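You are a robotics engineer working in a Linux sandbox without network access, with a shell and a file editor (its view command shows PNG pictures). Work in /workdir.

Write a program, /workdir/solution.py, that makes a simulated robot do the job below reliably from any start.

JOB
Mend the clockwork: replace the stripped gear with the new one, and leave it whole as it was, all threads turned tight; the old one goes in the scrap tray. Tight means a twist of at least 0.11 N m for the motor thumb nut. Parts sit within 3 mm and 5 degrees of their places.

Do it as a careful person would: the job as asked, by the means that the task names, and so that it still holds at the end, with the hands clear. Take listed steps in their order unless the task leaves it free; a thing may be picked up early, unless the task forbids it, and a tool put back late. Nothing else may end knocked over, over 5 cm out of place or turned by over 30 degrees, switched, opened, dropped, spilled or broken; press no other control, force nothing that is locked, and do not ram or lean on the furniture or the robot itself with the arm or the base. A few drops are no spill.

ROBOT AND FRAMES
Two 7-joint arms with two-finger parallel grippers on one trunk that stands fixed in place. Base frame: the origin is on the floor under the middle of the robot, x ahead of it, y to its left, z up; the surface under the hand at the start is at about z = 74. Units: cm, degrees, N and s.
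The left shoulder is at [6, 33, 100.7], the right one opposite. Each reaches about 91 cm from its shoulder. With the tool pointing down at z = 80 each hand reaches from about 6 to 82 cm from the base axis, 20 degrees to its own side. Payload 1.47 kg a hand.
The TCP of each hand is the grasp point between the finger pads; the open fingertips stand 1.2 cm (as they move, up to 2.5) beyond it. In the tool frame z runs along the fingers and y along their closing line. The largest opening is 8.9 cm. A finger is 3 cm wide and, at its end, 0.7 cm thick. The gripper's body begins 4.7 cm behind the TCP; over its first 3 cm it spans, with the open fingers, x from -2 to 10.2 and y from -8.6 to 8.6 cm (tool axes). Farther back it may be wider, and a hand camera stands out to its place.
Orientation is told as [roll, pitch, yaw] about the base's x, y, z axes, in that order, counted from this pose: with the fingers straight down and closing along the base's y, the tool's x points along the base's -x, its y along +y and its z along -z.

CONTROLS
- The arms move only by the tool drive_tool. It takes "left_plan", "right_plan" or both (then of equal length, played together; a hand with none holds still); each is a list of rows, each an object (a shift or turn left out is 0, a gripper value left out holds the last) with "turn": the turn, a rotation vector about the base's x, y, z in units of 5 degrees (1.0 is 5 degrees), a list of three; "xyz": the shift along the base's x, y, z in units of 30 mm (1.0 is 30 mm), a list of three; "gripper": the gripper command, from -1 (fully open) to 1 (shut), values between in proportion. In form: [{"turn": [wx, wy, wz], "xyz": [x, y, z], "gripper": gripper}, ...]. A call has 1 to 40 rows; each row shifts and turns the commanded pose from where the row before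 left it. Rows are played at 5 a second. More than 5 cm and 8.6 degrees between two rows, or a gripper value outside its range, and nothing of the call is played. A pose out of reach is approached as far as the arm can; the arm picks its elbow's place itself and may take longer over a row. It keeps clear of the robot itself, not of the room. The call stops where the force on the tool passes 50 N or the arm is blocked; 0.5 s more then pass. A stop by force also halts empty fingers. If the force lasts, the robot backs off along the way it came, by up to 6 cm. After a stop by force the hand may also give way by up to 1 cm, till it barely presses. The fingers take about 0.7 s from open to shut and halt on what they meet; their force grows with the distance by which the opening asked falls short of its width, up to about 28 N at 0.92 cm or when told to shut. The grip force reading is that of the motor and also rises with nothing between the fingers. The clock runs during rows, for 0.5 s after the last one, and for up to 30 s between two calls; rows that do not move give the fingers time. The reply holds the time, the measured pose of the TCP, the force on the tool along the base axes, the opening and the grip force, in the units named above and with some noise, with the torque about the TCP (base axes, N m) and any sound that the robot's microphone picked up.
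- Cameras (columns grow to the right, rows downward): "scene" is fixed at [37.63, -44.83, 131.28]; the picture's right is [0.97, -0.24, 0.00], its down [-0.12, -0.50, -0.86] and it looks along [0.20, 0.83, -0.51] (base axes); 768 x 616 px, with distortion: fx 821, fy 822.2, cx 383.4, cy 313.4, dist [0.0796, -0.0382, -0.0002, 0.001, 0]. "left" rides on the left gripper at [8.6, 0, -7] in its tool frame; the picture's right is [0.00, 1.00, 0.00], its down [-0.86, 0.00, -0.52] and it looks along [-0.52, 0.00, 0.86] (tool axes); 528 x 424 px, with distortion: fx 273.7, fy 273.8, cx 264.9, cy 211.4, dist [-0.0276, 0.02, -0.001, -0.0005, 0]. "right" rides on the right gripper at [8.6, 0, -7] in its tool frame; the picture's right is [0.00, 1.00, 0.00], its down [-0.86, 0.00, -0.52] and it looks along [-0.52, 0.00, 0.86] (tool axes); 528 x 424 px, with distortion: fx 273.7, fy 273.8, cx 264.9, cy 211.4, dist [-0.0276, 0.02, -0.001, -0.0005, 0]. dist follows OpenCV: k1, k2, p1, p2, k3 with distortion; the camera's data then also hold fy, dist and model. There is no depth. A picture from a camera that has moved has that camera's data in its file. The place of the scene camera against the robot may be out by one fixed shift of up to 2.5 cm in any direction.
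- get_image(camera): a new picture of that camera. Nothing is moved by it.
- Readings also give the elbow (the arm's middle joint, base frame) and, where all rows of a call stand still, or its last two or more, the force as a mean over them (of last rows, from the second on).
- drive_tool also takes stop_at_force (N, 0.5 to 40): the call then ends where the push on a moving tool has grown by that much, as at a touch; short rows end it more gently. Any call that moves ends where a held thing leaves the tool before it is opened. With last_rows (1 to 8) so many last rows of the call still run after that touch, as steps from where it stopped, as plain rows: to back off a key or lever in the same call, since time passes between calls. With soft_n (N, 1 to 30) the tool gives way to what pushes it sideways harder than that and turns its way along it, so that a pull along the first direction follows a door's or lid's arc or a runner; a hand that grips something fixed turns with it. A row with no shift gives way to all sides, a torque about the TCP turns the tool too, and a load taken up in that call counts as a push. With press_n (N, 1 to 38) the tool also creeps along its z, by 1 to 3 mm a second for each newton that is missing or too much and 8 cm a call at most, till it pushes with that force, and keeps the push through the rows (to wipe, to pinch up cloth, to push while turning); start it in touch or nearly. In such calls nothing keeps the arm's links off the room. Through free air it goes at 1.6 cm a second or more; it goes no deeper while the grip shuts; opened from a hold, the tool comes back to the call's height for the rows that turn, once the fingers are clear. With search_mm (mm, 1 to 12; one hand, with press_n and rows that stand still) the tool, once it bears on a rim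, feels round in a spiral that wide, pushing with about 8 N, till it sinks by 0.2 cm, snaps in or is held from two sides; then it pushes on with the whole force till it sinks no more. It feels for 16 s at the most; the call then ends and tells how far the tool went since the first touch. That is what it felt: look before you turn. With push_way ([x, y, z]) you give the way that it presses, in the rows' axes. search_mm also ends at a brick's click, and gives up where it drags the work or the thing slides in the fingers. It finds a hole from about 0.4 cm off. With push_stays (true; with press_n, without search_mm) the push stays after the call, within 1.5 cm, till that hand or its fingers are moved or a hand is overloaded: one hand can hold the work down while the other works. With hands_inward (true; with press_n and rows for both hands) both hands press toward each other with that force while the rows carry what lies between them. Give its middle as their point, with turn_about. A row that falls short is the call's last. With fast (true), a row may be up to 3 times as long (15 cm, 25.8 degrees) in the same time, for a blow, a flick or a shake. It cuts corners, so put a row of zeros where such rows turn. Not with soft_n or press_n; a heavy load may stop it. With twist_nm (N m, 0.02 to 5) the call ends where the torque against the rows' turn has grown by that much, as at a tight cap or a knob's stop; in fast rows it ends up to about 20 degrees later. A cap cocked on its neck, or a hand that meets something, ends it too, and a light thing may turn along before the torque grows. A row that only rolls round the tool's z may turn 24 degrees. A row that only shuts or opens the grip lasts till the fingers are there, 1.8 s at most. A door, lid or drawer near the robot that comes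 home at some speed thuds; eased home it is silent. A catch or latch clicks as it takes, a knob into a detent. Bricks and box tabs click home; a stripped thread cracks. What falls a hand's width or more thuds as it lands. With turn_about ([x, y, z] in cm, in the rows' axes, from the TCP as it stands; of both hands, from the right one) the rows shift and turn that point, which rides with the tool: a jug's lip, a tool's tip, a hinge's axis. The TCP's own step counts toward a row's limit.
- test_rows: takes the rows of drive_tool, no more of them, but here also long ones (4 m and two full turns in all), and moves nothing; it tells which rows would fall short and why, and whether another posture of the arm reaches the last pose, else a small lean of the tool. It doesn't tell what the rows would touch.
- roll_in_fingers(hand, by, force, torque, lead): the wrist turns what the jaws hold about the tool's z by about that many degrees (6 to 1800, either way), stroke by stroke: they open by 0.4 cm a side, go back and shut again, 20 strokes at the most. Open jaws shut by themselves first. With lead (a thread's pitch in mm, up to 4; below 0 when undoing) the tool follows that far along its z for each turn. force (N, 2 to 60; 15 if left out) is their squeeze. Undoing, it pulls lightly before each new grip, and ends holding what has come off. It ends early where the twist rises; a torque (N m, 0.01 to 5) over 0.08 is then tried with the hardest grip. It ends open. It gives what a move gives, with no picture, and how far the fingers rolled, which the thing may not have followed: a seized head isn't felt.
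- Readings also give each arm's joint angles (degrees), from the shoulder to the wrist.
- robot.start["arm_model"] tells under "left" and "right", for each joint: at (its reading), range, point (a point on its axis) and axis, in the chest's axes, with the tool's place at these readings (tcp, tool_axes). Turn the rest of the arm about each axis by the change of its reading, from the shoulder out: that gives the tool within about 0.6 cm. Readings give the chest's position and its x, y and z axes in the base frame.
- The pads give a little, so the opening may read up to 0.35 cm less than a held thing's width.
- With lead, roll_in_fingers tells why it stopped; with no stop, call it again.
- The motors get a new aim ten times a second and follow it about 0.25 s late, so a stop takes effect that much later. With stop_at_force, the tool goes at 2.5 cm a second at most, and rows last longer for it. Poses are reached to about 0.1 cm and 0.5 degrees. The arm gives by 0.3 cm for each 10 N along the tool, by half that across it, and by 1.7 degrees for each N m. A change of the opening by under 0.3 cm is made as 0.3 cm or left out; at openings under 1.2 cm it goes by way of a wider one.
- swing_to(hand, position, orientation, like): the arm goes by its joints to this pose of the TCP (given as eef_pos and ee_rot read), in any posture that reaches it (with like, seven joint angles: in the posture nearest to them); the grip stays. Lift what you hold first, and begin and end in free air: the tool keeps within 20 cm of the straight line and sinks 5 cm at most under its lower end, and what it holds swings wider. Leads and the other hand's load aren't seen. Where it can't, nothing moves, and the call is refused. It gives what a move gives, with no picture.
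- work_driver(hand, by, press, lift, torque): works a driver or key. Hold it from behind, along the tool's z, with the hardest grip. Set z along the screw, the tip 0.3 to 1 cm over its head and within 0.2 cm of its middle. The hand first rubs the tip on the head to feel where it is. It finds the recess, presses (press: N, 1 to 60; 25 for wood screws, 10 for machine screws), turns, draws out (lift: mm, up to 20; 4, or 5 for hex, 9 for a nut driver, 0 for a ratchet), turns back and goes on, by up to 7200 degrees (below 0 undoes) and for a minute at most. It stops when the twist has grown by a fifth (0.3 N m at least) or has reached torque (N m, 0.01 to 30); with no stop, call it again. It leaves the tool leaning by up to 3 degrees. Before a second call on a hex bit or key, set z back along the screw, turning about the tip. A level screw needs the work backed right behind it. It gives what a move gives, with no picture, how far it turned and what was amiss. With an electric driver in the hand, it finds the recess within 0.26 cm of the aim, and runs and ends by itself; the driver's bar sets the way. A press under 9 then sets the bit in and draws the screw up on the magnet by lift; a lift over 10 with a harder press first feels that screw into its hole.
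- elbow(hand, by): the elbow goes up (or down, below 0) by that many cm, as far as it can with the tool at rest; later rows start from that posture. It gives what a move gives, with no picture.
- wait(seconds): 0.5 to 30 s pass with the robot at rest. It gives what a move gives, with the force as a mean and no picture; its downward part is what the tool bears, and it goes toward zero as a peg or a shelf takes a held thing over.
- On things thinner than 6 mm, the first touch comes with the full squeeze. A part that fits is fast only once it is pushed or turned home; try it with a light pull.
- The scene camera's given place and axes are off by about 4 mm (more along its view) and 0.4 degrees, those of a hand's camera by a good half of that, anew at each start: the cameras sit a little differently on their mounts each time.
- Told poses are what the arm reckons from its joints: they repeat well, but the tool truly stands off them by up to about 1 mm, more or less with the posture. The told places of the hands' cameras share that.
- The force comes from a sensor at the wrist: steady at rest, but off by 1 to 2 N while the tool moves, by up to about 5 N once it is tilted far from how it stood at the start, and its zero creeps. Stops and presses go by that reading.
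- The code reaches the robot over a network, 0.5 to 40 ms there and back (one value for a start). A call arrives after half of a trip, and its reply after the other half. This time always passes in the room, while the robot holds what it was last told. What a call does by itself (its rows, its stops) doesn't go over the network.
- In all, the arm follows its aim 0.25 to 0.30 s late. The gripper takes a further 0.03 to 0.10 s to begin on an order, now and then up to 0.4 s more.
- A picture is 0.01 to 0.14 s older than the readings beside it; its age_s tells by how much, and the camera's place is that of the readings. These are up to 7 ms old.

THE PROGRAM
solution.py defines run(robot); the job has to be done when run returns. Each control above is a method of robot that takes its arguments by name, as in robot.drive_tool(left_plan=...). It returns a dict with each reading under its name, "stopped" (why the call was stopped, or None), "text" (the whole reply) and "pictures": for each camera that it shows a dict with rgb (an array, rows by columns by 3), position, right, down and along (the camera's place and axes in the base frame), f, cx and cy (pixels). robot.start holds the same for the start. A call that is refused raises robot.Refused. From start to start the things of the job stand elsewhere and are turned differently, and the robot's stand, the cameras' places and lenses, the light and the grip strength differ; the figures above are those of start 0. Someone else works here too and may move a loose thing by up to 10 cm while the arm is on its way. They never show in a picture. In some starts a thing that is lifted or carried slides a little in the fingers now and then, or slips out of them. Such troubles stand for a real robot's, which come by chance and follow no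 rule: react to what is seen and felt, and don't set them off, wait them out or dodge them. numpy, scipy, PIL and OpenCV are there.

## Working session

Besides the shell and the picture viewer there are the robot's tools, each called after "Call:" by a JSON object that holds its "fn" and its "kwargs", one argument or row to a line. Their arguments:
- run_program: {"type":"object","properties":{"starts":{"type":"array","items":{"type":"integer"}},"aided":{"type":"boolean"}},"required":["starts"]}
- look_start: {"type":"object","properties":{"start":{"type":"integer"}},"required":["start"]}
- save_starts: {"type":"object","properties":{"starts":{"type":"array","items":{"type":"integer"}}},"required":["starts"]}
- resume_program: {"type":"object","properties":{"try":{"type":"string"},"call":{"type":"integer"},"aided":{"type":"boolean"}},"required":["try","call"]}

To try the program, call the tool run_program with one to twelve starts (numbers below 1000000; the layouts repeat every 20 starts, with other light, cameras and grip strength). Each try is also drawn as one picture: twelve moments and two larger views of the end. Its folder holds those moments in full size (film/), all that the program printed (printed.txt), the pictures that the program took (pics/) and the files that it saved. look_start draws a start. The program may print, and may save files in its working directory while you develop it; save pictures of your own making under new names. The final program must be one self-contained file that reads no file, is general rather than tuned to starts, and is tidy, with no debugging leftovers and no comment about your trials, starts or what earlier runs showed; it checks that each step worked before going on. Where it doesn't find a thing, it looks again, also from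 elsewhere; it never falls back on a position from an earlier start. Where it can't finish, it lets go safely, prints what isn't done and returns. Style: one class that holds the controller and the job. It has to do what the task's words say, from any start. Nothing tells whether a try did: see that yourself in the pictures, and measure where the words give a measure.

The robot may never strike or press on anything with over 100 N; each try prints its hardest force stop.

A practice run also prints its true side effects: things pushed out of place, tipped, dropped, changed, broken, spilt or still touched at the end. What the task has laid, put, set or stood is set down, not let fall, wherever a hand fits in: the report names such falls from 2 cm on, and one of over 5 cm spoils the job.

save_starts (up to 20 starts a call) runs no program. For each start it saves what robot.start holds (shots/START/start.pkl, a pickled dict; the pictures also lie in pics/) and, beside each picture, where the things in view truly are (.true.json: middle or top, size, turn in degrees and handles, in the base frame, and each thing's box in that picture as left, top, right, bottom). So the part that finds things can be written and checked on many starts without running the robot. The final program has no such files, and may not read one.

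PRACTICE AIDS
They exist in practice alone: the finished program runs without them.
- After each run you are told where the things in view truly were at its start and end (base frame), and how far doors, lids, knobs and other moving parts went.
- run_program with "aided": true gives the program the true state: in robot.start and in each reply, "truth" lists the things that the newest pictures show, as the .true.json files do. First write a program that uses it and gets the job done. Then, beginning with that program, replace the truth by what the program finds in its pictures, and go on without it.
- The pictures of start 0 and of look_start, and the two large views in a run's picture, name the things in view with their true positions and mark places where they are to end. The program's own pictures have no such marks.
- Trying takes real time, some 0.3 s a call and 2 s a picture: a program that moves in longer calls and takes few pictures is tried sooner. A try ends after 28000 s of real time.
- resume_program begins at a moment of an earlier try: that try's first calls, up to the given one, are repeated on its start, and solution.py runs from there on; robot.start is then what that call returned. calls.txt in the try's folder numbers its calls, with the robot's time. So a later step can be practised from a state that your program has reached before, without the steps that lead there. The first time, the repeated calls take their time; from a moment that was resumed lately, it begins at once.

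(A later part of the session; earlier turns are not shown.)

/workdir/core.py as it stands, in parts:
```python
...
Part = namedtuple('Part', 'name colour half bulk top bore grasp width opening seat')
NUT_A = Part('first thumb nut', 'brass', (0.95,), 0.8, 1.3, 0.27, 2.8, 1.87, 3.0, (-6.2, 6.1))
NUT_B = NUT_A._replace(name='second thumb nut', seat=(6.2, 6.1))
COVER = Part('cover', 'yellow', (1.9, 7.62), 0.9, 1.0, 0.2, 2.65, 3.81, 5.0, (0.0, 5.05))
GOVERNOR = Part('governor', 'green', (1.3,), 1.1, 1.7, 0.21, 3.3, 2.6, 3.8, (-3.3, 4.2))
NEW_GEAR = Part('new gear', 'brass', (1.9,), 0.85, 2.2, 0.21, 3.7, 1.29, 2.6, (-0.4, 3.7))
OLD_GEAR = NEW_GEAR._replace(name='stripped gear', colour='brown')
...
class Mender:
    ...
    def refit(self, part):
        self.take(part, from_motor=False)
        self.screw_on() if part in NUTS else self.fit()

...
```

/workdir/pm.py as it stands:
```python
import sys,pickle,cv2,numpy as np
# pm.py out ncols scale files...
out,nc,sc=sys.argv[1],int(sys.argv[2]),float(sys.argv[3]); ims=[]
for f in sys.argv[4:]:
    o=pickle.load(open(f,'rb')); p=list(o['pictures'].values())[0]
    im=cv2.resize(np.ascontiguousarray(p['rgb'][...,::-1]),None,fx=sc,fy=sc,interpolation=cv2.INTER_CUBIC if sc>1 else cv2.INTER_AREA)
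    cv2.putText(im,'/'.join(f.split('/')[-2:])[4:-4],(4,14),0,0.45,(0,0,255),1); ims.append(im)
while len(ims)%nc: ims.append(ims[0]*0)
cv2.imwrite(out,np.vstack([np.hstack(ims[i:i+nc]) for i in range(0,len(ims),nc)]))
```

```bash
cd /workdir; python3 - <<'E'
import pickle,glob
for st in (2,16,4):
  for n in ('035','036','039','061','062','063'):
    f=glob.glob(f'runs/008_start{st}/{n}*')[0]; o=pickle.load(open(f,'rb'))
    print(st,f.split('/')[-1],o['state']['left_eef_pos'],o['state']['left_finger_gap'],[(t['centre'],t['foot_top_z'],t['tilt'],t['size']) for t in o['truth'] if 'gov' in t['name']])
E
```

```text
2 035_grip_governor.pkl [45.34, 13.31, 81.52] 2.6 [([45.3, 13.3, 79.0], [78.2, 79.9], 0, [2.6, 2.6, 1.7])]
2 036_held_governor.pkl [45.29, 13.34, 85.25] 2.6 [([45.3, 13.4, 82.8], [81.9, 83.7], 0, [2.6, 2.6, 1.7])]
2 039_above_governor.pkl [28.22, 16.61, 80.28] 3.8 [([28.3, 16.6, 74.9], [74.0, 75.7], 0, [2.6, 2.6, 1.7])]
2 061_round_governor.pkl [28.38, 16.68, 77.22] 3.8 [([28.3, 16.6, 74.9], [74.0, 75.7], 0, [2.6, 2.6, 1.7])]
2 062_grip_governor.pkl [28.39, 16.67, 77.22] 2.6 [([28.4, 16.6, 74.9], [74.0, 75.7], 0, [2.6, 2.6, 1.7])]
2 063_held_governor.pkl [28.24, 16.6, 81.17] 2.6 [([28.2, 16.5, 78.8], [77.9, 79.7], 0, [2.6, 2.6, 1.7])]
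16 035_grip_governor.pkl [45.33, 8.33, 81.5] 2.59 [([45.3, 8.3, 79.0], [78.2, 79.9], 0, [2.6, 2.6, 1.7])]
16 036_held_governor.pkl [45.27, 8.33, 85.36] 2.59 [([45.3, 8.3, 82.9], [82.0, 83.8], 0, [2.6, 2.6, 1.7])]
16 039_above_governor.pkl [28.35, 11.56, 80.34] 3.81 [([28.3, 11.5, 74.9], [74.0, 75.7], 0, [2.6, 2.6, 1.7])]
16 061_round_governor.pkl [28.33, 11.68, 77.34] 3.81 [([28.3, 11.5, 74.9], [74.0, 75.7], 0, [2.6, 2.6, 1.7])]
16 062_grip_governor.pkl [28.33, 11.68, 77.34] 2.59 [([28.3, 11.5, 74.9], [74.0, 75.7], 0, [2.6, 2.6, 1.7])]
16 063_held_governor.pkl [28.29, 11.57, 81.12] 2.59 [([28.3, 11.4, 78.6], [77.7, 79.5], 0, [2.6, 2.6, 1.7])]
4 035_grip_governor.pkl [55.28, 18.33, 81.55] 2.6 [([55.3, 18.4, 79.0], [78.2, 79.9], 0, [2.6, 2.6, 1.7])]
4 036_held_governor.pkl [55.33, 18.29, 85.31] 2.6 [([55.3, 18.3, 82.8], [81.9, 83.7], 0, [2.6, 2.6, 1.7])]
4 039_above_governor.pkl [38.27, 21.62, 80.29] 3.81 [([38.3, 21.6, 74.9], [74.0, 75.7], 0, [2.6, 2.6, 1.7])]
4 061_round_governor.pkl [38.3, 21.58, 77.3] 3.75 [([38.3, 21.6, 74.9], [74.0, 75.7], 0, [2.6, 2.6, 1.7])]
4 062_grip_governor.pkl [38.3, 21.58, 77.3] 2.6 [([38.3, 21.6, 74.9], [74.0, 75.8], 0, [2.6, 2.6, 1.7])]
4 063_held_governor.pkl [38.31, 21.58, 81.13] 2.6 [([38.3, 21.6, 78.7], [77.8, 79.6], 0, [2.6, 2.6, 1.7])]
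```

```bash
cd /workdir; sed -i "s/(0.95,), 0.8, 1.3/(0.95,), 0.95, 1.3/; s/(1.3,), 1.1, 1.7/(1.3,), 1.25, 1.7/; s/(1.9,), 0.85, 2.2/(1.9,), 1.0, 2.2/" core.py; cat core.py dev/tail.py > solution.py; python3 -c "import solution"
```

```text
(no output)
```

Call:
{"fn": "run_program", "kwargs": {
  "starts": [3,9,10,18],
  "aided": true
}}

```text
start 3: the program ran to its end; ended at 548 s after 330 calls; force stops 0; side effects: none; picture: runs/011_start3/film.png
truly, at the start (base frame, cm): red spring barrel middle [49.1, 14.2, 77.5], turned -90.0 degrees; steel double gear middle [45.3, 14.2, 78.5], turned -90.0 degrees; new gear middle [58.5, 5.6, 75.1], turned -136.0 degrees; green governor middle [45.3, 8.3, 79.0], turned -90.0 degrees; yellow motor cover middle [45.3, 11.6, 79.6], turned -90.0 degrees; motor winder middle [49.1, 14.2, 80.5], turned -90.0 degrees; motor thumb nut middle [45.3, 17.8, 80.8], turned -90.0 degrees; motor thumb nut middle [45.3, 5.4, 80.8], turned -90.0 degrees; stripped gear middle [45.3, 11.2, 78.8], turned -90.0 degrees; scrap tray top [50.7, 29.5, 74.4], turned 157.0 degrees; green boiler middle [35.8, -17.7, 76.3], turned -90.0 degrees; boiler collar middle [43.3, -14.5, 74.4], turned -90.0 degrees; scrap tray middle [50.7, 29.5, 75.1], turned 157.0 degrees; red wheelset middle [52.3, -15.9, 76.6], turned -90.0 degrees; red buffer beam middle [27.8, -14.0, 74.5], turned -90.0 degrees; boiler collar middle [43.3, -20.7, 74.4], turned -90.0 degrees
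truly, at the end (base frame, cm): red spring barrel middle [48.7, 14.2, 77.5], turned -91.0 degrees; steel double gear middle [44.9, 14.3, 78.5], turned -91.0 degrees; new gear middle [44.8, 11.3, 78.8], turned -137.0 degrees; green governor middle [44.7, 8.4, 79.0], turned -91.0 degrees; yellow motor cover middle [44.8, 11.7, 79.6], turned -91.0 degrees; motor winder middle [48.7, 14.2, 80.5], turned -91.0 degrees; motor thumb nut middle [44.9, 17.9, 80.8], turned 120.0 degrees; motor thumb nut middle [44.7, 5.5, 80.8], turned 126.0 degrees; stripped gear middle [50.8, 29.8, 75.5], turned -86.0 degrees; motor base middle [44.8, 11.7, 77.7], turned -91.0 degrees; scrap tray middle [50.7, 29.5, 75.1], turned 157.0 degrees; steel whistle middle [27.8, -27.5, 75.2], turned -90.0 degrees; brass steam dome middle [35.8, -28.5, 75.0], turned -90.0 degrees; white lantern middle [34.8, -32.5, 75.1], turned -90.0 degrees; white lantern middle [27.8, -32.5, 75.1], turned -90.0 degrees; green boiler middle [35.8, -17.7, 76.3], turned -90.0 degrees
done

start 9: the program ran to its end; ended at 486 s after 325 calls; force stops 0; side effects: none; picture: runs/011_start9/film.png
truly, at the start (base frame, cm): red spring barrel middle [49.1, 14.2, 77.5], turned -90.0 degrees; steel double gear middle [45.3, 14.2, 78.5], turned -90.0 degrees; new gear middle [50.8, 24.4, 75.1], turned 167.0 degrees; green governor middle [45.3, 8.3, 79.0], turned -90.0 degrees; yellow motor cover middle [45.3, 11.6, 79.6], turned -90.0 degrees; motor winder middle [49.1, 14.2, 80.5], turned -90.0 degrees; motor thumb nut middle [45.3, 17.8, 80.8], turned -90.0 degrees; motor thumb nut middle [45.3, 5.4, 80.8], turned -90.0 degrees; stripped gear middle [45.3, 11.2, 78.8], turned -90.0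 degrees; scrap tray top [39.8, 35.1, 74.4], turned 48.0 degrees; motor base middle [45.3, 11.6, 77.7], turned -90.0 degrees; clockwork leaflet middle [70.3, -1.5, 87.3], turned -90.0 degrees; red wheelset middle [52.3, -15.9, 76.6], turned -90.0 degrees; boiler collar middle [43.3, -14.5, 74.4], turned -90.0 degrees; green boiler middle [35.8, -17.7, 76.3], turned -90.0 degrees; red wheelset middle [52.3, -21.5, 76.6], turned -90.0 degrees
truly, at the end (base frame, cm): red spring barrel middle [49.0, 14.2, 77.5], turned -90.0 degrees; steel double gear middle [45.2, 14.3, 78.5], turned -90.0 degrees; new gear middle [45.1, 11.3, 78.8], turned 166.0 degrees; green governor middle [45.1, 8.3, 79.0], turned -90.0 degrees; yellow motor cover middle [45.1, 11.6, 79.6], turned -90.0 degrees; motor winder middle [48.9, 14.2, 80.5], turned -90.0 degrees; motor thumb nut middle [33.1, 23.9, 74.6], turned 135.0 degrees; motor thumb nut middle [33.0, -1.1, 74.6], turned 137.0 degrees; stripped gear middle [39.8, 35.3, 75.5], turned -87.0 degrees; scrap tray top [39.8, 35.1, 74.4], turned 48.0 degrees; red buffer beam middle [27.8, -14.0, 74.5], turned -90.0 degrees; green boiler middle [35.8, -17.7, 76.3], turned -90.0 degrees; motor base middle [45.1, 11.7, 77.7], turned -90.0 degrees; boiler collar middle [43.3, -14.5, 74.4], turned -90.0 degrees; red buffer beam middle [27.8, -20.5, 74.5], turned -90.0 degrees; boiler collar middle [43.3, -20.7, 74.4], turned -90.0 degrees
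the first thumb nut has shifted in the fingers
the first thumb nut has shifted in the fingers
the first thumb nut has shifted in the fingers
the first thumb nut has shifted in the fingers
the first thumb nut has shifted in the fingers
not done: the first thumb nut has shifted in the fingers

start 10: the program ran to its end; ended at 602 s after 358 calls; force stops 0; side effects: none; picture: runs/011_start10/film.png
truly, at the start (base frame, cm): red spring barrel middle [69.1, 14.2, 77.5], turned -90.0 degrees; steel double gear middle [65.3, 14.2, 78.5], turned -90.0 degrees; new gear middle [70.2, -1.0, 75.1], turned 4.0 degrees; yellow motor cover middle [65.3, 11.6, 79.6], turned -90.0 degrees; motor winder middle [69.1, 14.2, 80.5], turned -90.0 degrees; motor thumb nut middle [65.3, 17.8, 80.8], turned -90.0 degrees; motor thumb nut middle [65.3, 5.4, 80.8], turned -90.0 degrees; stripped gear middle [65.3, 11.2, 78.8], turned -90.0 degrees; scrap tray top [55.8, 31.4, 74.4], turned 69.0 degrees; red buffer beam middle [47.8, -14.0, 74.5], turned -90.0 degrees; scrap tray middle [55.8, 31.4, 75.1], turned 69.0 degrees; red buffer beam middle [47.8, -20.5, 74.5], turned -90.0 degrees; green boiler middle [55.8, -17.7, 76.3], turned -90.0 degrees; steel whistle middle [47.8, -27.5, 75.2], turned -90.0 degrees; boiler collar middle [63.3, -14.5, 74.4], turned -90.0 degrees; motor base middle [65.3, 11.6, 77.7], turned -90.0 degrees
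truly, at the end (base frame, cm): red spring barrel middle [68.6, 14.3, 77.5], turned -90.0 degrees; steel double gear middle [64.8, 14.3, 78.5], turned -91.0 degrees; new gear middle [64.8, 11.3, 78.8], turned -22.0 degrees; yellow motor cover middle [64.8, 11.7, 79.6], turned -90.0 degrees; motor winder middle [68.6, 14.3, 80.5], turned -90.0 degrees; motor thumb nut middle [64.8, 17.9, 80.8], turned 150.0 degrees; motor thumb nut middle [64.7, 5.5, 80.8], turned 138.0 degrees; motor base middle [64.8, 11.7, 77.7], turned -90.0 degrees; scrap tray middle [55.8, 31.4, 75.1], turned 69.0 degrees; clockwork leaflet middle [94.3, 8.8, 87.3], turned -94.0 degrees; steel whistle middle [47.8, -27.5, 75.2], turned -90.0 degrees; white lantern middle [47.8, -32.5, 75.1], turned -90.0 degrees; red buffer beam middle [47.8, -20.5, 74.5], turned -90.0 degrees; red buffer beam middle [47.8, -14.0, 74.5], turned -90.0 degrees; white lantern middle [54.8, -32.5, 75.1], turned -90.0 degrees; boiler collar middle [63.3, -14.5, 74.4], turned -90.0 degrees
done

start 18: the program ran to its end; ended at 596 s after 372 calls; force stops 0; side effects: none; picture: runs/011_start18/film.png
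truly, at the start (base frame, cm): red spring barrel middle [59.1, 14.2, 77.5], turned -90.0 degrees; steel double gear middle [55.3, 14.2, 78.5], turned -90.0 degrees; new gear middle [57.8, 40.1, 75.1], turned -40.0 degrees; green governor middle [55.3, 8.3, 79.0], turned -90.0 degrees; yellow motor cover middle [55.3, 11.6, 79.6], turned -90.0 degrees; motor winder middle [59.1, 14.2, 80.5], turned -90.0 degrees; motor thumb nut middle [55.3, 17.8, 80.8], turned -90.0 degrees; motor thumb nut middle [55.3, 5.4, 80.8], turned -90.0 degrees; stripped gear middle [55.3, 11.2, 78.8], turned -90.0 degrees; scrap tray top [41.8, 27.0, 74.4], turned -90.0 degrees; motor base middle [55.3, 11.6, 77.7], turned -90.0 degrees; green boiler middle [45.8, -17.7, 76.3], turned -90.0 degrees; boiler collar middle [53.3, -14.5, 74.4], turned -90.0 degrees; scrap tray middle [41.8, 27.0, 75.1], turned -90.0 degrees; red buffer beam middle [37.8, -14.0, 74.5], turned -90.0 degrees; red wheelset middle [62.3, -15.9, 76.6], turned -90.0 degrees
truly, at the end (base frame, cm): red spring barrel middle [58.7, 14.2, 77.5], turned -91.0 degrees; steel double gear middle [54.9, 14.2, 78.5], turned -91.0 degrees; new gear middle [54.8, 11.2, 78.8], turned 6.0 degrees; yellow motor cover middle [54.8, 11.7, 79.6], turned -91.0 degrees; motor winder middle [58.6, 14.2, 80.5], turned -91.0 degrees; motor thumb nut middle [54.9, 17.8, 80.8], turned 87.0 degrees; motor thumb nut middle [54.7, 5.4, 80.8], turned 121.0 degrees; stripped gear middle [41.8, 27.2, 75.5], turned -89.0 degrees; scrap tray top [41.8, 27.0, 74.4], turned -90.0 degrees; motor base middle [54.8, 11.6, 77.7], turned -91.0 degrees; scrap tray middle [41.8, 27.0, 75.1], turned -90.0 degrees; steel whistle middle [37.8, -27.5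, 75.2], turned -90.0 degrees; clockwork leaflet middle [81.6, 6.6, 87.3], turned -105.0 degrees; white lantern middle [37.8, -32.5, 75.1], turned -90.0 degrees; red buffer beam middle [37.8, -20.5, 74.5], turned -90.0 degrees; white lantern middle [44.8, -32.5, 75.1], turned -90.0 degrees
the cover has shifted in the fingers
the cover has shifted in the fingers
done
```

```bash
cd /workdir; for s in 3 9 10 18; do echo == $s; grep -E "   >" runs/011_start$s/log.txt | grep -v "spot " | cut -c5-120 | tr '\n' '|'; echo; done
```

```text
== 3
 motor 1.07 [45. 12.  0.]| calibration [ 0.065  0.187 -0.453 -0.022  0.176  0.068 45.274 11.571 -0.072] 0.053| set down 0.36| set down 0.38| cover fit [ 0.11 -0.03 -0.02 -0.12  0.2   0.1 ]| set down 0.41| set down 0.5| set down 0.38| in hand [ 0.05 -0.05  0.  ]| offer new gear [44.95 11.36 81.35] [-0.01  0.05  3.07] 0.01| short 0.0 [ 4.3 -0.7  0.7]| in hand [ 0.01 -0.05  0.  ]| offer governor [44.92  8.43 81.45] [-0.03 -0.01  2.66] -0.02| short 0.1 [ 1.2 -0.2  0.2]| in hand [ 0.05 -0.01 -0.    0.24  0.19 -0.16]| offer cover [44.92 10.47 81.72] [ 0.02 -0.03  2.51] -0.24| short 0.17 [ 1.4  0.  -0.6]| cover fit [ 0.07 -0.08 -0.05 -0.03  0.36  0.18]| in hand [0.03 0.02 0.  ]| offer first thumb nut [44.86  5.42 82.85] [ 0.03 -0.01  1.57] 0.31| short 0.12 [1.8 0.4 0.1]| stop at 2161 [-0.05, 0.18, 0.15]| tight 0.21 6| in hand [0.03 0.04 0.  ]| offer second thumb nut [44.98 17.77 82.88] [0.02 0.03 1.52] -0.04| short 0.08 [ 1.5 -0.3 -0.6]| stop at 2159 [0.05, 0.14, 0.14]| tight 0.21 4|
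== 9
 motor 1.12 [45.2 11.8  0. ]| calibration [-0.115  0.12   0.199  0.141  0.035  0.026 45.201 11.609  0.074] 0.038| set down 0.38| set down 0.32| cover fit [ 0.11 -0.02 -0.01 -0.08  0.12  0.14]| set down 0.42| set down 0.44| set down 0.42| in hand [-0.01 -0.05  0.  ]| offer new gear [45.   11.33 81.4 ] [0.05 0.02 3.08] 0.02| short 0.11 [0.2 0.  0.4]| in hand [-0.02 -0.02  0.  ]| offer governor [45.01  8.37 81.46] [ 0.06 -0.07  2.61] -0.03| short 0.1 [0.1 0.2 0.5]| in hand [-0.01 -0.03  0.01  0.24  0.45  0.15]| offer cover [45.   10.48 81.69] [-0.02 -0.    2.56] -0.26| short 0.17 [1.  0.5 0.3]| cover fit [ 0.05 -0.06 -0.01 -0.02  0.14  0.08]| in hand None| set down 0.35| SETBACK the first thumb nut has shifted in the fingers| in hand None| set down 0.3| SETBACK the first thumb nut has shifted in the fingers| in hand None| set down 0.36| SETBACK the first thumb nut has shifted in the fingers| in hand None| set down 0.36| SETBACK the first thumb nut has shifted in the fingers| in hand None| set down 0.39| SETBACK the first thumb nut has shifted in the fingers|
== 10
 motor 1.13 [65.2 11.4  0. ]| calibration [-0.094 -0.378  0.207  0.009  0.162 -0.138 65.22  11.605 -0.045] 0.041| set down 0.41| set down 0.37| cover fit [ 0.12 -0.02 -0.03 -0.2  -0.03  0.07]| set down 0.38| set down 0.5| set down 0.44| set down 1.5| set down 1.46| set down 0.46| in hand [-0.01 -0.08  0.  ]| offer new gear [64.92 11.35 81.32] [0.02 0.01 3.15] -0.0| short 0.0 [ 3.5 -0.4  0.6]| in hand [-0.02 -0.02  0.  ]| offer governor [64.86  8.39 81.43] [0.02 0.02 2.64] 0.01| short 0.0 [-0.8  0.5  3.2]| in hand [ 0.01 -0.01  0.01 -0.08 -0.34  0.09]| offer cover [64.88 10.51 81.68] [ 0.01 -0.02  2.56] 0.08| short 0.0 [0.4 1.3 3.1]| cover fit [ 0.09 -0.   -0.01  0.06  0.12 -0.01]| in hand [ 0.01 -0.04  0.  ]|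 offer first thumb nut [64.81  5.51 82.84] [ 0.02 -0.04  1.51] 0.01| short 0.0 [0.7 1.3 2.9]| stop at 2161 [-0.03, 0.08, 0.1]| tight 0.21 6| in hand [ 0.03 -0.    0.  ]| offer second thumb nut [64.89 17.86 82.85] [-0.01 -0.    1.51] -0.02| short 0.0 [1.3 0.1 1.2]| stop at 2160 [-0.04, 0.11, 0.1]| tight 0.18 5|
== 18
 motor 1.15 [54.8 11.6  0. ]| calibration [ 0.034  0.027 -0.318  0.057  0.261 -0.038 55.219 11.602 -0.107] 0.039| set down 0.4| set down 0.35| cover fit [ 0.11  0.   -0.   -0.08 -0.06  0.07]| set down 0.41| set down 0.41| set down 0.44| in hand [ 0.04 -0.02  0.  ]| offer new gear [54.94 11.27 81.46] [0.06 0.03 3.03] -0.0| short 0.0 [ 4.5 -0.1  0.4]| in hand [0.01 0.01 0.  ]| offer governor [54.87  8.34 81.54] [-0.04 -0.06  2.45] -0.01| short 0.0 [ 4.5 -0.5  0.8]| in hand [ 0.01 -0.01 -0.36 -0.2  -3.14  0.69]| set down 1.18| SETBACK the cover has shifted in the fingers| in hand [-0.01 -0.   -0.4   0.09 -2.23  0.31]| set down 1.02| SETBACK the cover has shifted in the fingers| in hand [ 0.04 -0.    0.02 -0.3  -0.12 -0.02]| offer cover [54.87 10.43 81.67] [ 0.03 -0.06  2.63] 0.29| short 0.0 [ 2.6 -0.7  2.8]| cover fit [ 0.07 -0.02 -0.   -0.07 -0.02  0.26]| in hand [ 0.03 -0.04  0.  ]| offer first thumb nut [54.81  5.5  82.9 ] [ 0.01 -0.06  1.44] -0.02| short 0.08 [ 1.2 -0.1  0.3]| stop at 2161 [-0.13, 0.07, 0.18]| tight 0.23 2| in hand [-0.   -0.02  0.  ]| offer second thumb nut [54.93 17.84 82.88] [-0.03 -0.06  1.49] -0.04| short 0.0 [0.4 1.7 2.4]| stop at 2158 [0.05, 0.05, 0.18]| tight 0.21 6|
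```

```bash
cd /workdir; ls runs/011_start9/*.pkl | tail -5; ls runs/011_start10/*.pkl | sed -n 12,24p; grep -n -B22 -A14 "set down 1.5" runs/011_start10/log.txt | cut -c1-210
```

```text
runs/011_start9/037_approach-offer-screw_on.pkl
runs/011_start9/038_offer-screw_on-refit.pkl
runs/011_start9/039_find-pick_up-take.pkl
runs/011_start9/040_approach-offer-screw_on.pkl
runs/011_start9/041_offer-screw_on-refit.pkl
runs/011_start10/012_approach-lift_off-take.pkl
runs/011_start10/013_approach-lift_off-take.pkl
runs/011_start10/014_find-scrap-remove.pkl
runs/011_start10/015_find-pick_up-take.pkl
runs/011_start10/016_find-pick_up-take.pkl
runs/011_start10/017_approach-offer-fit.pkl
runs/011_start10/018_offer-fit-refit.pkl
runs/011_start10/019_fit-refit-MAIN.pkl
runs/011_start10/020_find-pick_up-take.pkl
runs/011_start10/021_approach-offer-fit.pkl
runs/011_start10/022_offer-fit-refit.pkl
runs/011_start10/023_fit-refit-MAIN.pkl
runs/011_start10/024_find-pick_up-take.pkl
171-#158 PIC 14 find/scrap/remove
172-   > spot scrap tray 0.73 [56.02 31.61 72.  ]
173-#159 move/set_down/scrap 273.7 [56.0, 31.66, 79.32] [0.2, 0.2, -84.0] F [0.3, 0.1, -0.6] T 0.0 g 1.29 28.4 el 30 j7 92  
174-#160 move/lower/set_down 277.3 [56.07, 31.61, 78.15] [0.2, 0.2, -84.0] F [0.6, 0.0, -0.1] T 0.01 g 1.29 28.4 el 30 j7 92 stopped in row 16 (left hand): the force on the tool changed by as much as was asked;
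175-#161 move/lower/set_down 278.6 [56.03, 31.57, 78.14] [0.1, 0.1, -84.0] F [0.0, -0.2, 0.5] T 0.01 g 1.29 28.3 el 30 j7 92 stopped in row 4 (left hand): the force on the tool changed by as much as was asked; 
176-   > set down 0.44
177-#162 set_jaws/let_go/scrap 279.6 [56.03, 31.57, 78.14] [0.1, 0.1, -84.0] F [0.3, 0.0, -0.1] T 0.01 g 2.59 0.1 el 30 j7 92  
178-#163 move/lift/let_go 280.7 [56.01, 31.6, 80.18] [-0.2, -0.3, -84.0] F [0.2, 0.1, -0.1] T 0.0 g 2.59 0.0 el 30 j7 92  
179-#164 move/lift/let_go 281.9 [55.95, 31.63, 86.53] [-0.2, -0.2, -83.9] F [0.3, 0.0, -0.1] T 0.01 g 2.59 0.1 el 31 j7 94  
180-#165 move/travel/find 284.6 [69.99, -0.79, 86.47] [7.0, -3.9, -90.2] F [0.2, 0.2, -0.1] T 0.0 g 2.59 0.0 el 20 j7 115  
181-#166 PIC 15 find/pick_up/take
182-   > spot new gear 0.86 [70.22 -0.59  0.  ]
183-#167 move/pick_up/take 285.7 [70.25, -0.87, 86.48] [7.0, -4.0, -90.1] F [0.0, -0.1, 0.0] T 0.0 g 2.59 0.1 el 20 j7 115  
184-#168 move/grasp/pick_up 286.8 [70.24, -0.93, 79.53] [6.9, -3.9, -90.1] F [0.2, 0.3, -0.3] T 0.0 g 2.59 0.1 el 19 j7 115  
185-#169 move/lower/grasp 289.2 [70.3, -0.96, 77.73] [7.0, -4.0, -90.1] F [0.1, -0.2, 0.3] T 0.01 g 2.59 0.1 el 19 j7 115  
186-#170 set_jaws/close_on/grasp 290.4 [70.3, -0.97, 77.76] [7.0, -4.0, -90.1] F [0.1, -0.1, 0.5] T 0.0 g 1.29 27.9 el 19 j7 115  
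187-#171 move/lift/pick_up 291.7 [70.29, -0.97, 79.21] [7.0, -3.9, -90.1] F [0.3, 0.1, -0.7] T 0.0 g 1.29 27.8 el 19 j7 115  
188-#172 move/lift/lay_down 292.9 [70.24, -0.9, 86.59] [7.0, -4.0, -90.1] F [0.1, 0.3, -0.5] T 0.0 g 1.29 28.1 el 20 j7 115  
189-#173 move/lay_down/pick_up 295.0 [52.95, 11.01, 86.52] [7.0, -3.9, -90.1] F [0.4, 0.1, -0.5] T 0.0 g 1.29 28.1 el 27 j7 112  
190-#174 move/set_down/lay_down 296.2 [53.02, 11.0, 79.0] [7.0, -3.9, -90.2] F [0.2, 0.1, -0.4] T 0.0 g 1.29 28.0 el 25 j7 110  
191-#175 move/lower/set_down 297.9 [53.05, 10.95, 78.81] [7.0, -3.9, -90.1] F [0.3, 0.0, 0.1] T 0.01 g 1.29 28.1 el 25 j7 110 stopped in row 6 (left hand): the force on the tool changed by as much as was asked;
192-#176 move/lower/set_down 299.2 [53.01, 10.99, 78.8] [6.9, -3.9, -90.1] F [0.2, 0.1, 0.0] T 0.01 g 1.29 28.1 el 25 j7 109 stopped in row 4 (left hand): the force on the tool changed by as much as was asked; 
193:   > set down 1.5
194-#177 move/lift/lay_down 300.4 [53.01, 11.06, 86.54] [6.9, -3.8, -90.2] F [0.2, 0.2, -0.7] T 0.0 g 1.29 27.7 el 27 j7 112  
195-#178 move/lay_down/pick_up 301.6 [53.01, 4.98, 86.46] [6.9, -3.8, -90.2] F [0.3, -0.2, -0.7] T 0.0 g 1.29 27.5 el 25 j7 119  
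196-#179 move/set_down/lay_down 302.7 [53.03, 4.93, 79.04] [6.9, -3.8, -90.2] F [0.3, 0.0, -0.5] T 0.0 g 1.29 27.6 el 23 j7 118  
197-#180 move/lower/set_down 304.5 [53.05, 4.92, 78.76] [6.9, -3.8, -90.2] F [0.5, 0.0, 0.4] T 0.0 g 1.29 27.8 el 23 j7 118 stopped in row 6 (left hand): the force on the tool changed by as much as was asked; t
198-#181 move/lower/set_down 305.7 [53.05, 4.92, 78.76] [6.9, -3.8, -90.2] F [0.4, 0.1, 0.5] T 0.01 g 1.29 27.7 el 23 j7 118 stopped in row 3 (left hand): the force on the tool changed by as much as was asked; 
199-   > set down 1.46
200-#182 move/lift/lay_down 306.9 [53.03, 4.97, 86.56] [7.1, -3.4, -90.1] F [0.6, 0.2, -0.4] T 0.01 g 1.29 27.4 el 25 j7 119  
201-#183 move/lay_down/pick_up 308.4 [46.96, 11.04, 86.4] [7.1, -3.3, -90.2] F [0.5, -0.1, -0.6] T 0.0 g 1.29 28.1 el 30 j7 118  
202-#184 move/set_down/lay_down 309.5 [47.0, 11.06, 79.04] [7.1, -3.3, -90.2] F [0.0, -0.3, -0.5] T 0.01 g 1.29 27.5 el 27 j7 116  
203-#185 move/lower/set_down 313.2 [47.0, 11.01, 77.76] [7.1, -3.3, -90.2] F [0.4, 0.0, 0.1] T 0.01 g 1.29 27.8 el 26 j7 115 stopped in row 16 (left hand): the force on the tool changed by as much as was asked;
204-#186 move/lower/set_down 314.5 [46.99, 11.01, 77.76] [7.1, -3.3, -90.2] F [0.3, 0.2, 0.5] T 0.0 g 1.29 28.3 el 26 j7 115 stopped in row 4 (left hand): the force on the tool changed by as much as was asked; 
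205-   > set down 0.46
206-#187 set_jaws/let_go/lay_down 315.4 [47.0, 11.02, 77.76] [6.8, -3.7, -90.2] F [0.1, 0.0, 0.2] T 0.01 g 2.59 0.0 el 26 j7 114  
207-#188 move/lift/let_go 316.6 [47.02, 11.01, 79.73] [7.1, -4.0, -90.2] F [0.2, 0.0, -0.2] T 0.0 g 2.59 0.0 el 27 j7 115  
```

```bash
cd /workdir; python3 pm.py v/a.png 3 1 runs/011_start9/03[789]*.pkl runs/011_start18/*offer-fit-refit.pkl | true; ls runs/011_start18/*offer-fit-refit.pkl; python3 - <<'E'
import pickle,cv2,numpy as np
p=pickle.load(open('runs/011_start9/038_offer-screw_on-refit.pkl','rb'))['pictures']['left']['rgb']
print(p[274,246:288:3].tolist())
a=cv2.imread('v/a.png'); c=cv2.resize(p[225:310,220:326,::-1],(528,424),interpolation=cv2.INTER_CUBIC); a[:424,:528]=c; cv2.imwrite('v/a.png',a[:848])
E
```

```text
runs/011_start18/017_offer-fit-refit.pkl
runs/011_start18/021_offer-fit-refit.pkl
runs/011_start18/025_offer-fit-refit.pkl
runs/011_start18/028_offer-fit-refit.pkl
runs/011_start18/031_offer-fit-refit.pkl
[[43, 37, 24], [88, 72, 36], [101, 81, 36], [110, 88, 40], [116, 93, 43], [121, 98, 45], [126, 104, 51], [120, 99, 49], [119, 97, 48], [132, 109, 54], [130, 107, 50], [126, 104, 48], [124, 102, 48], [117, 96, 43]]
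```

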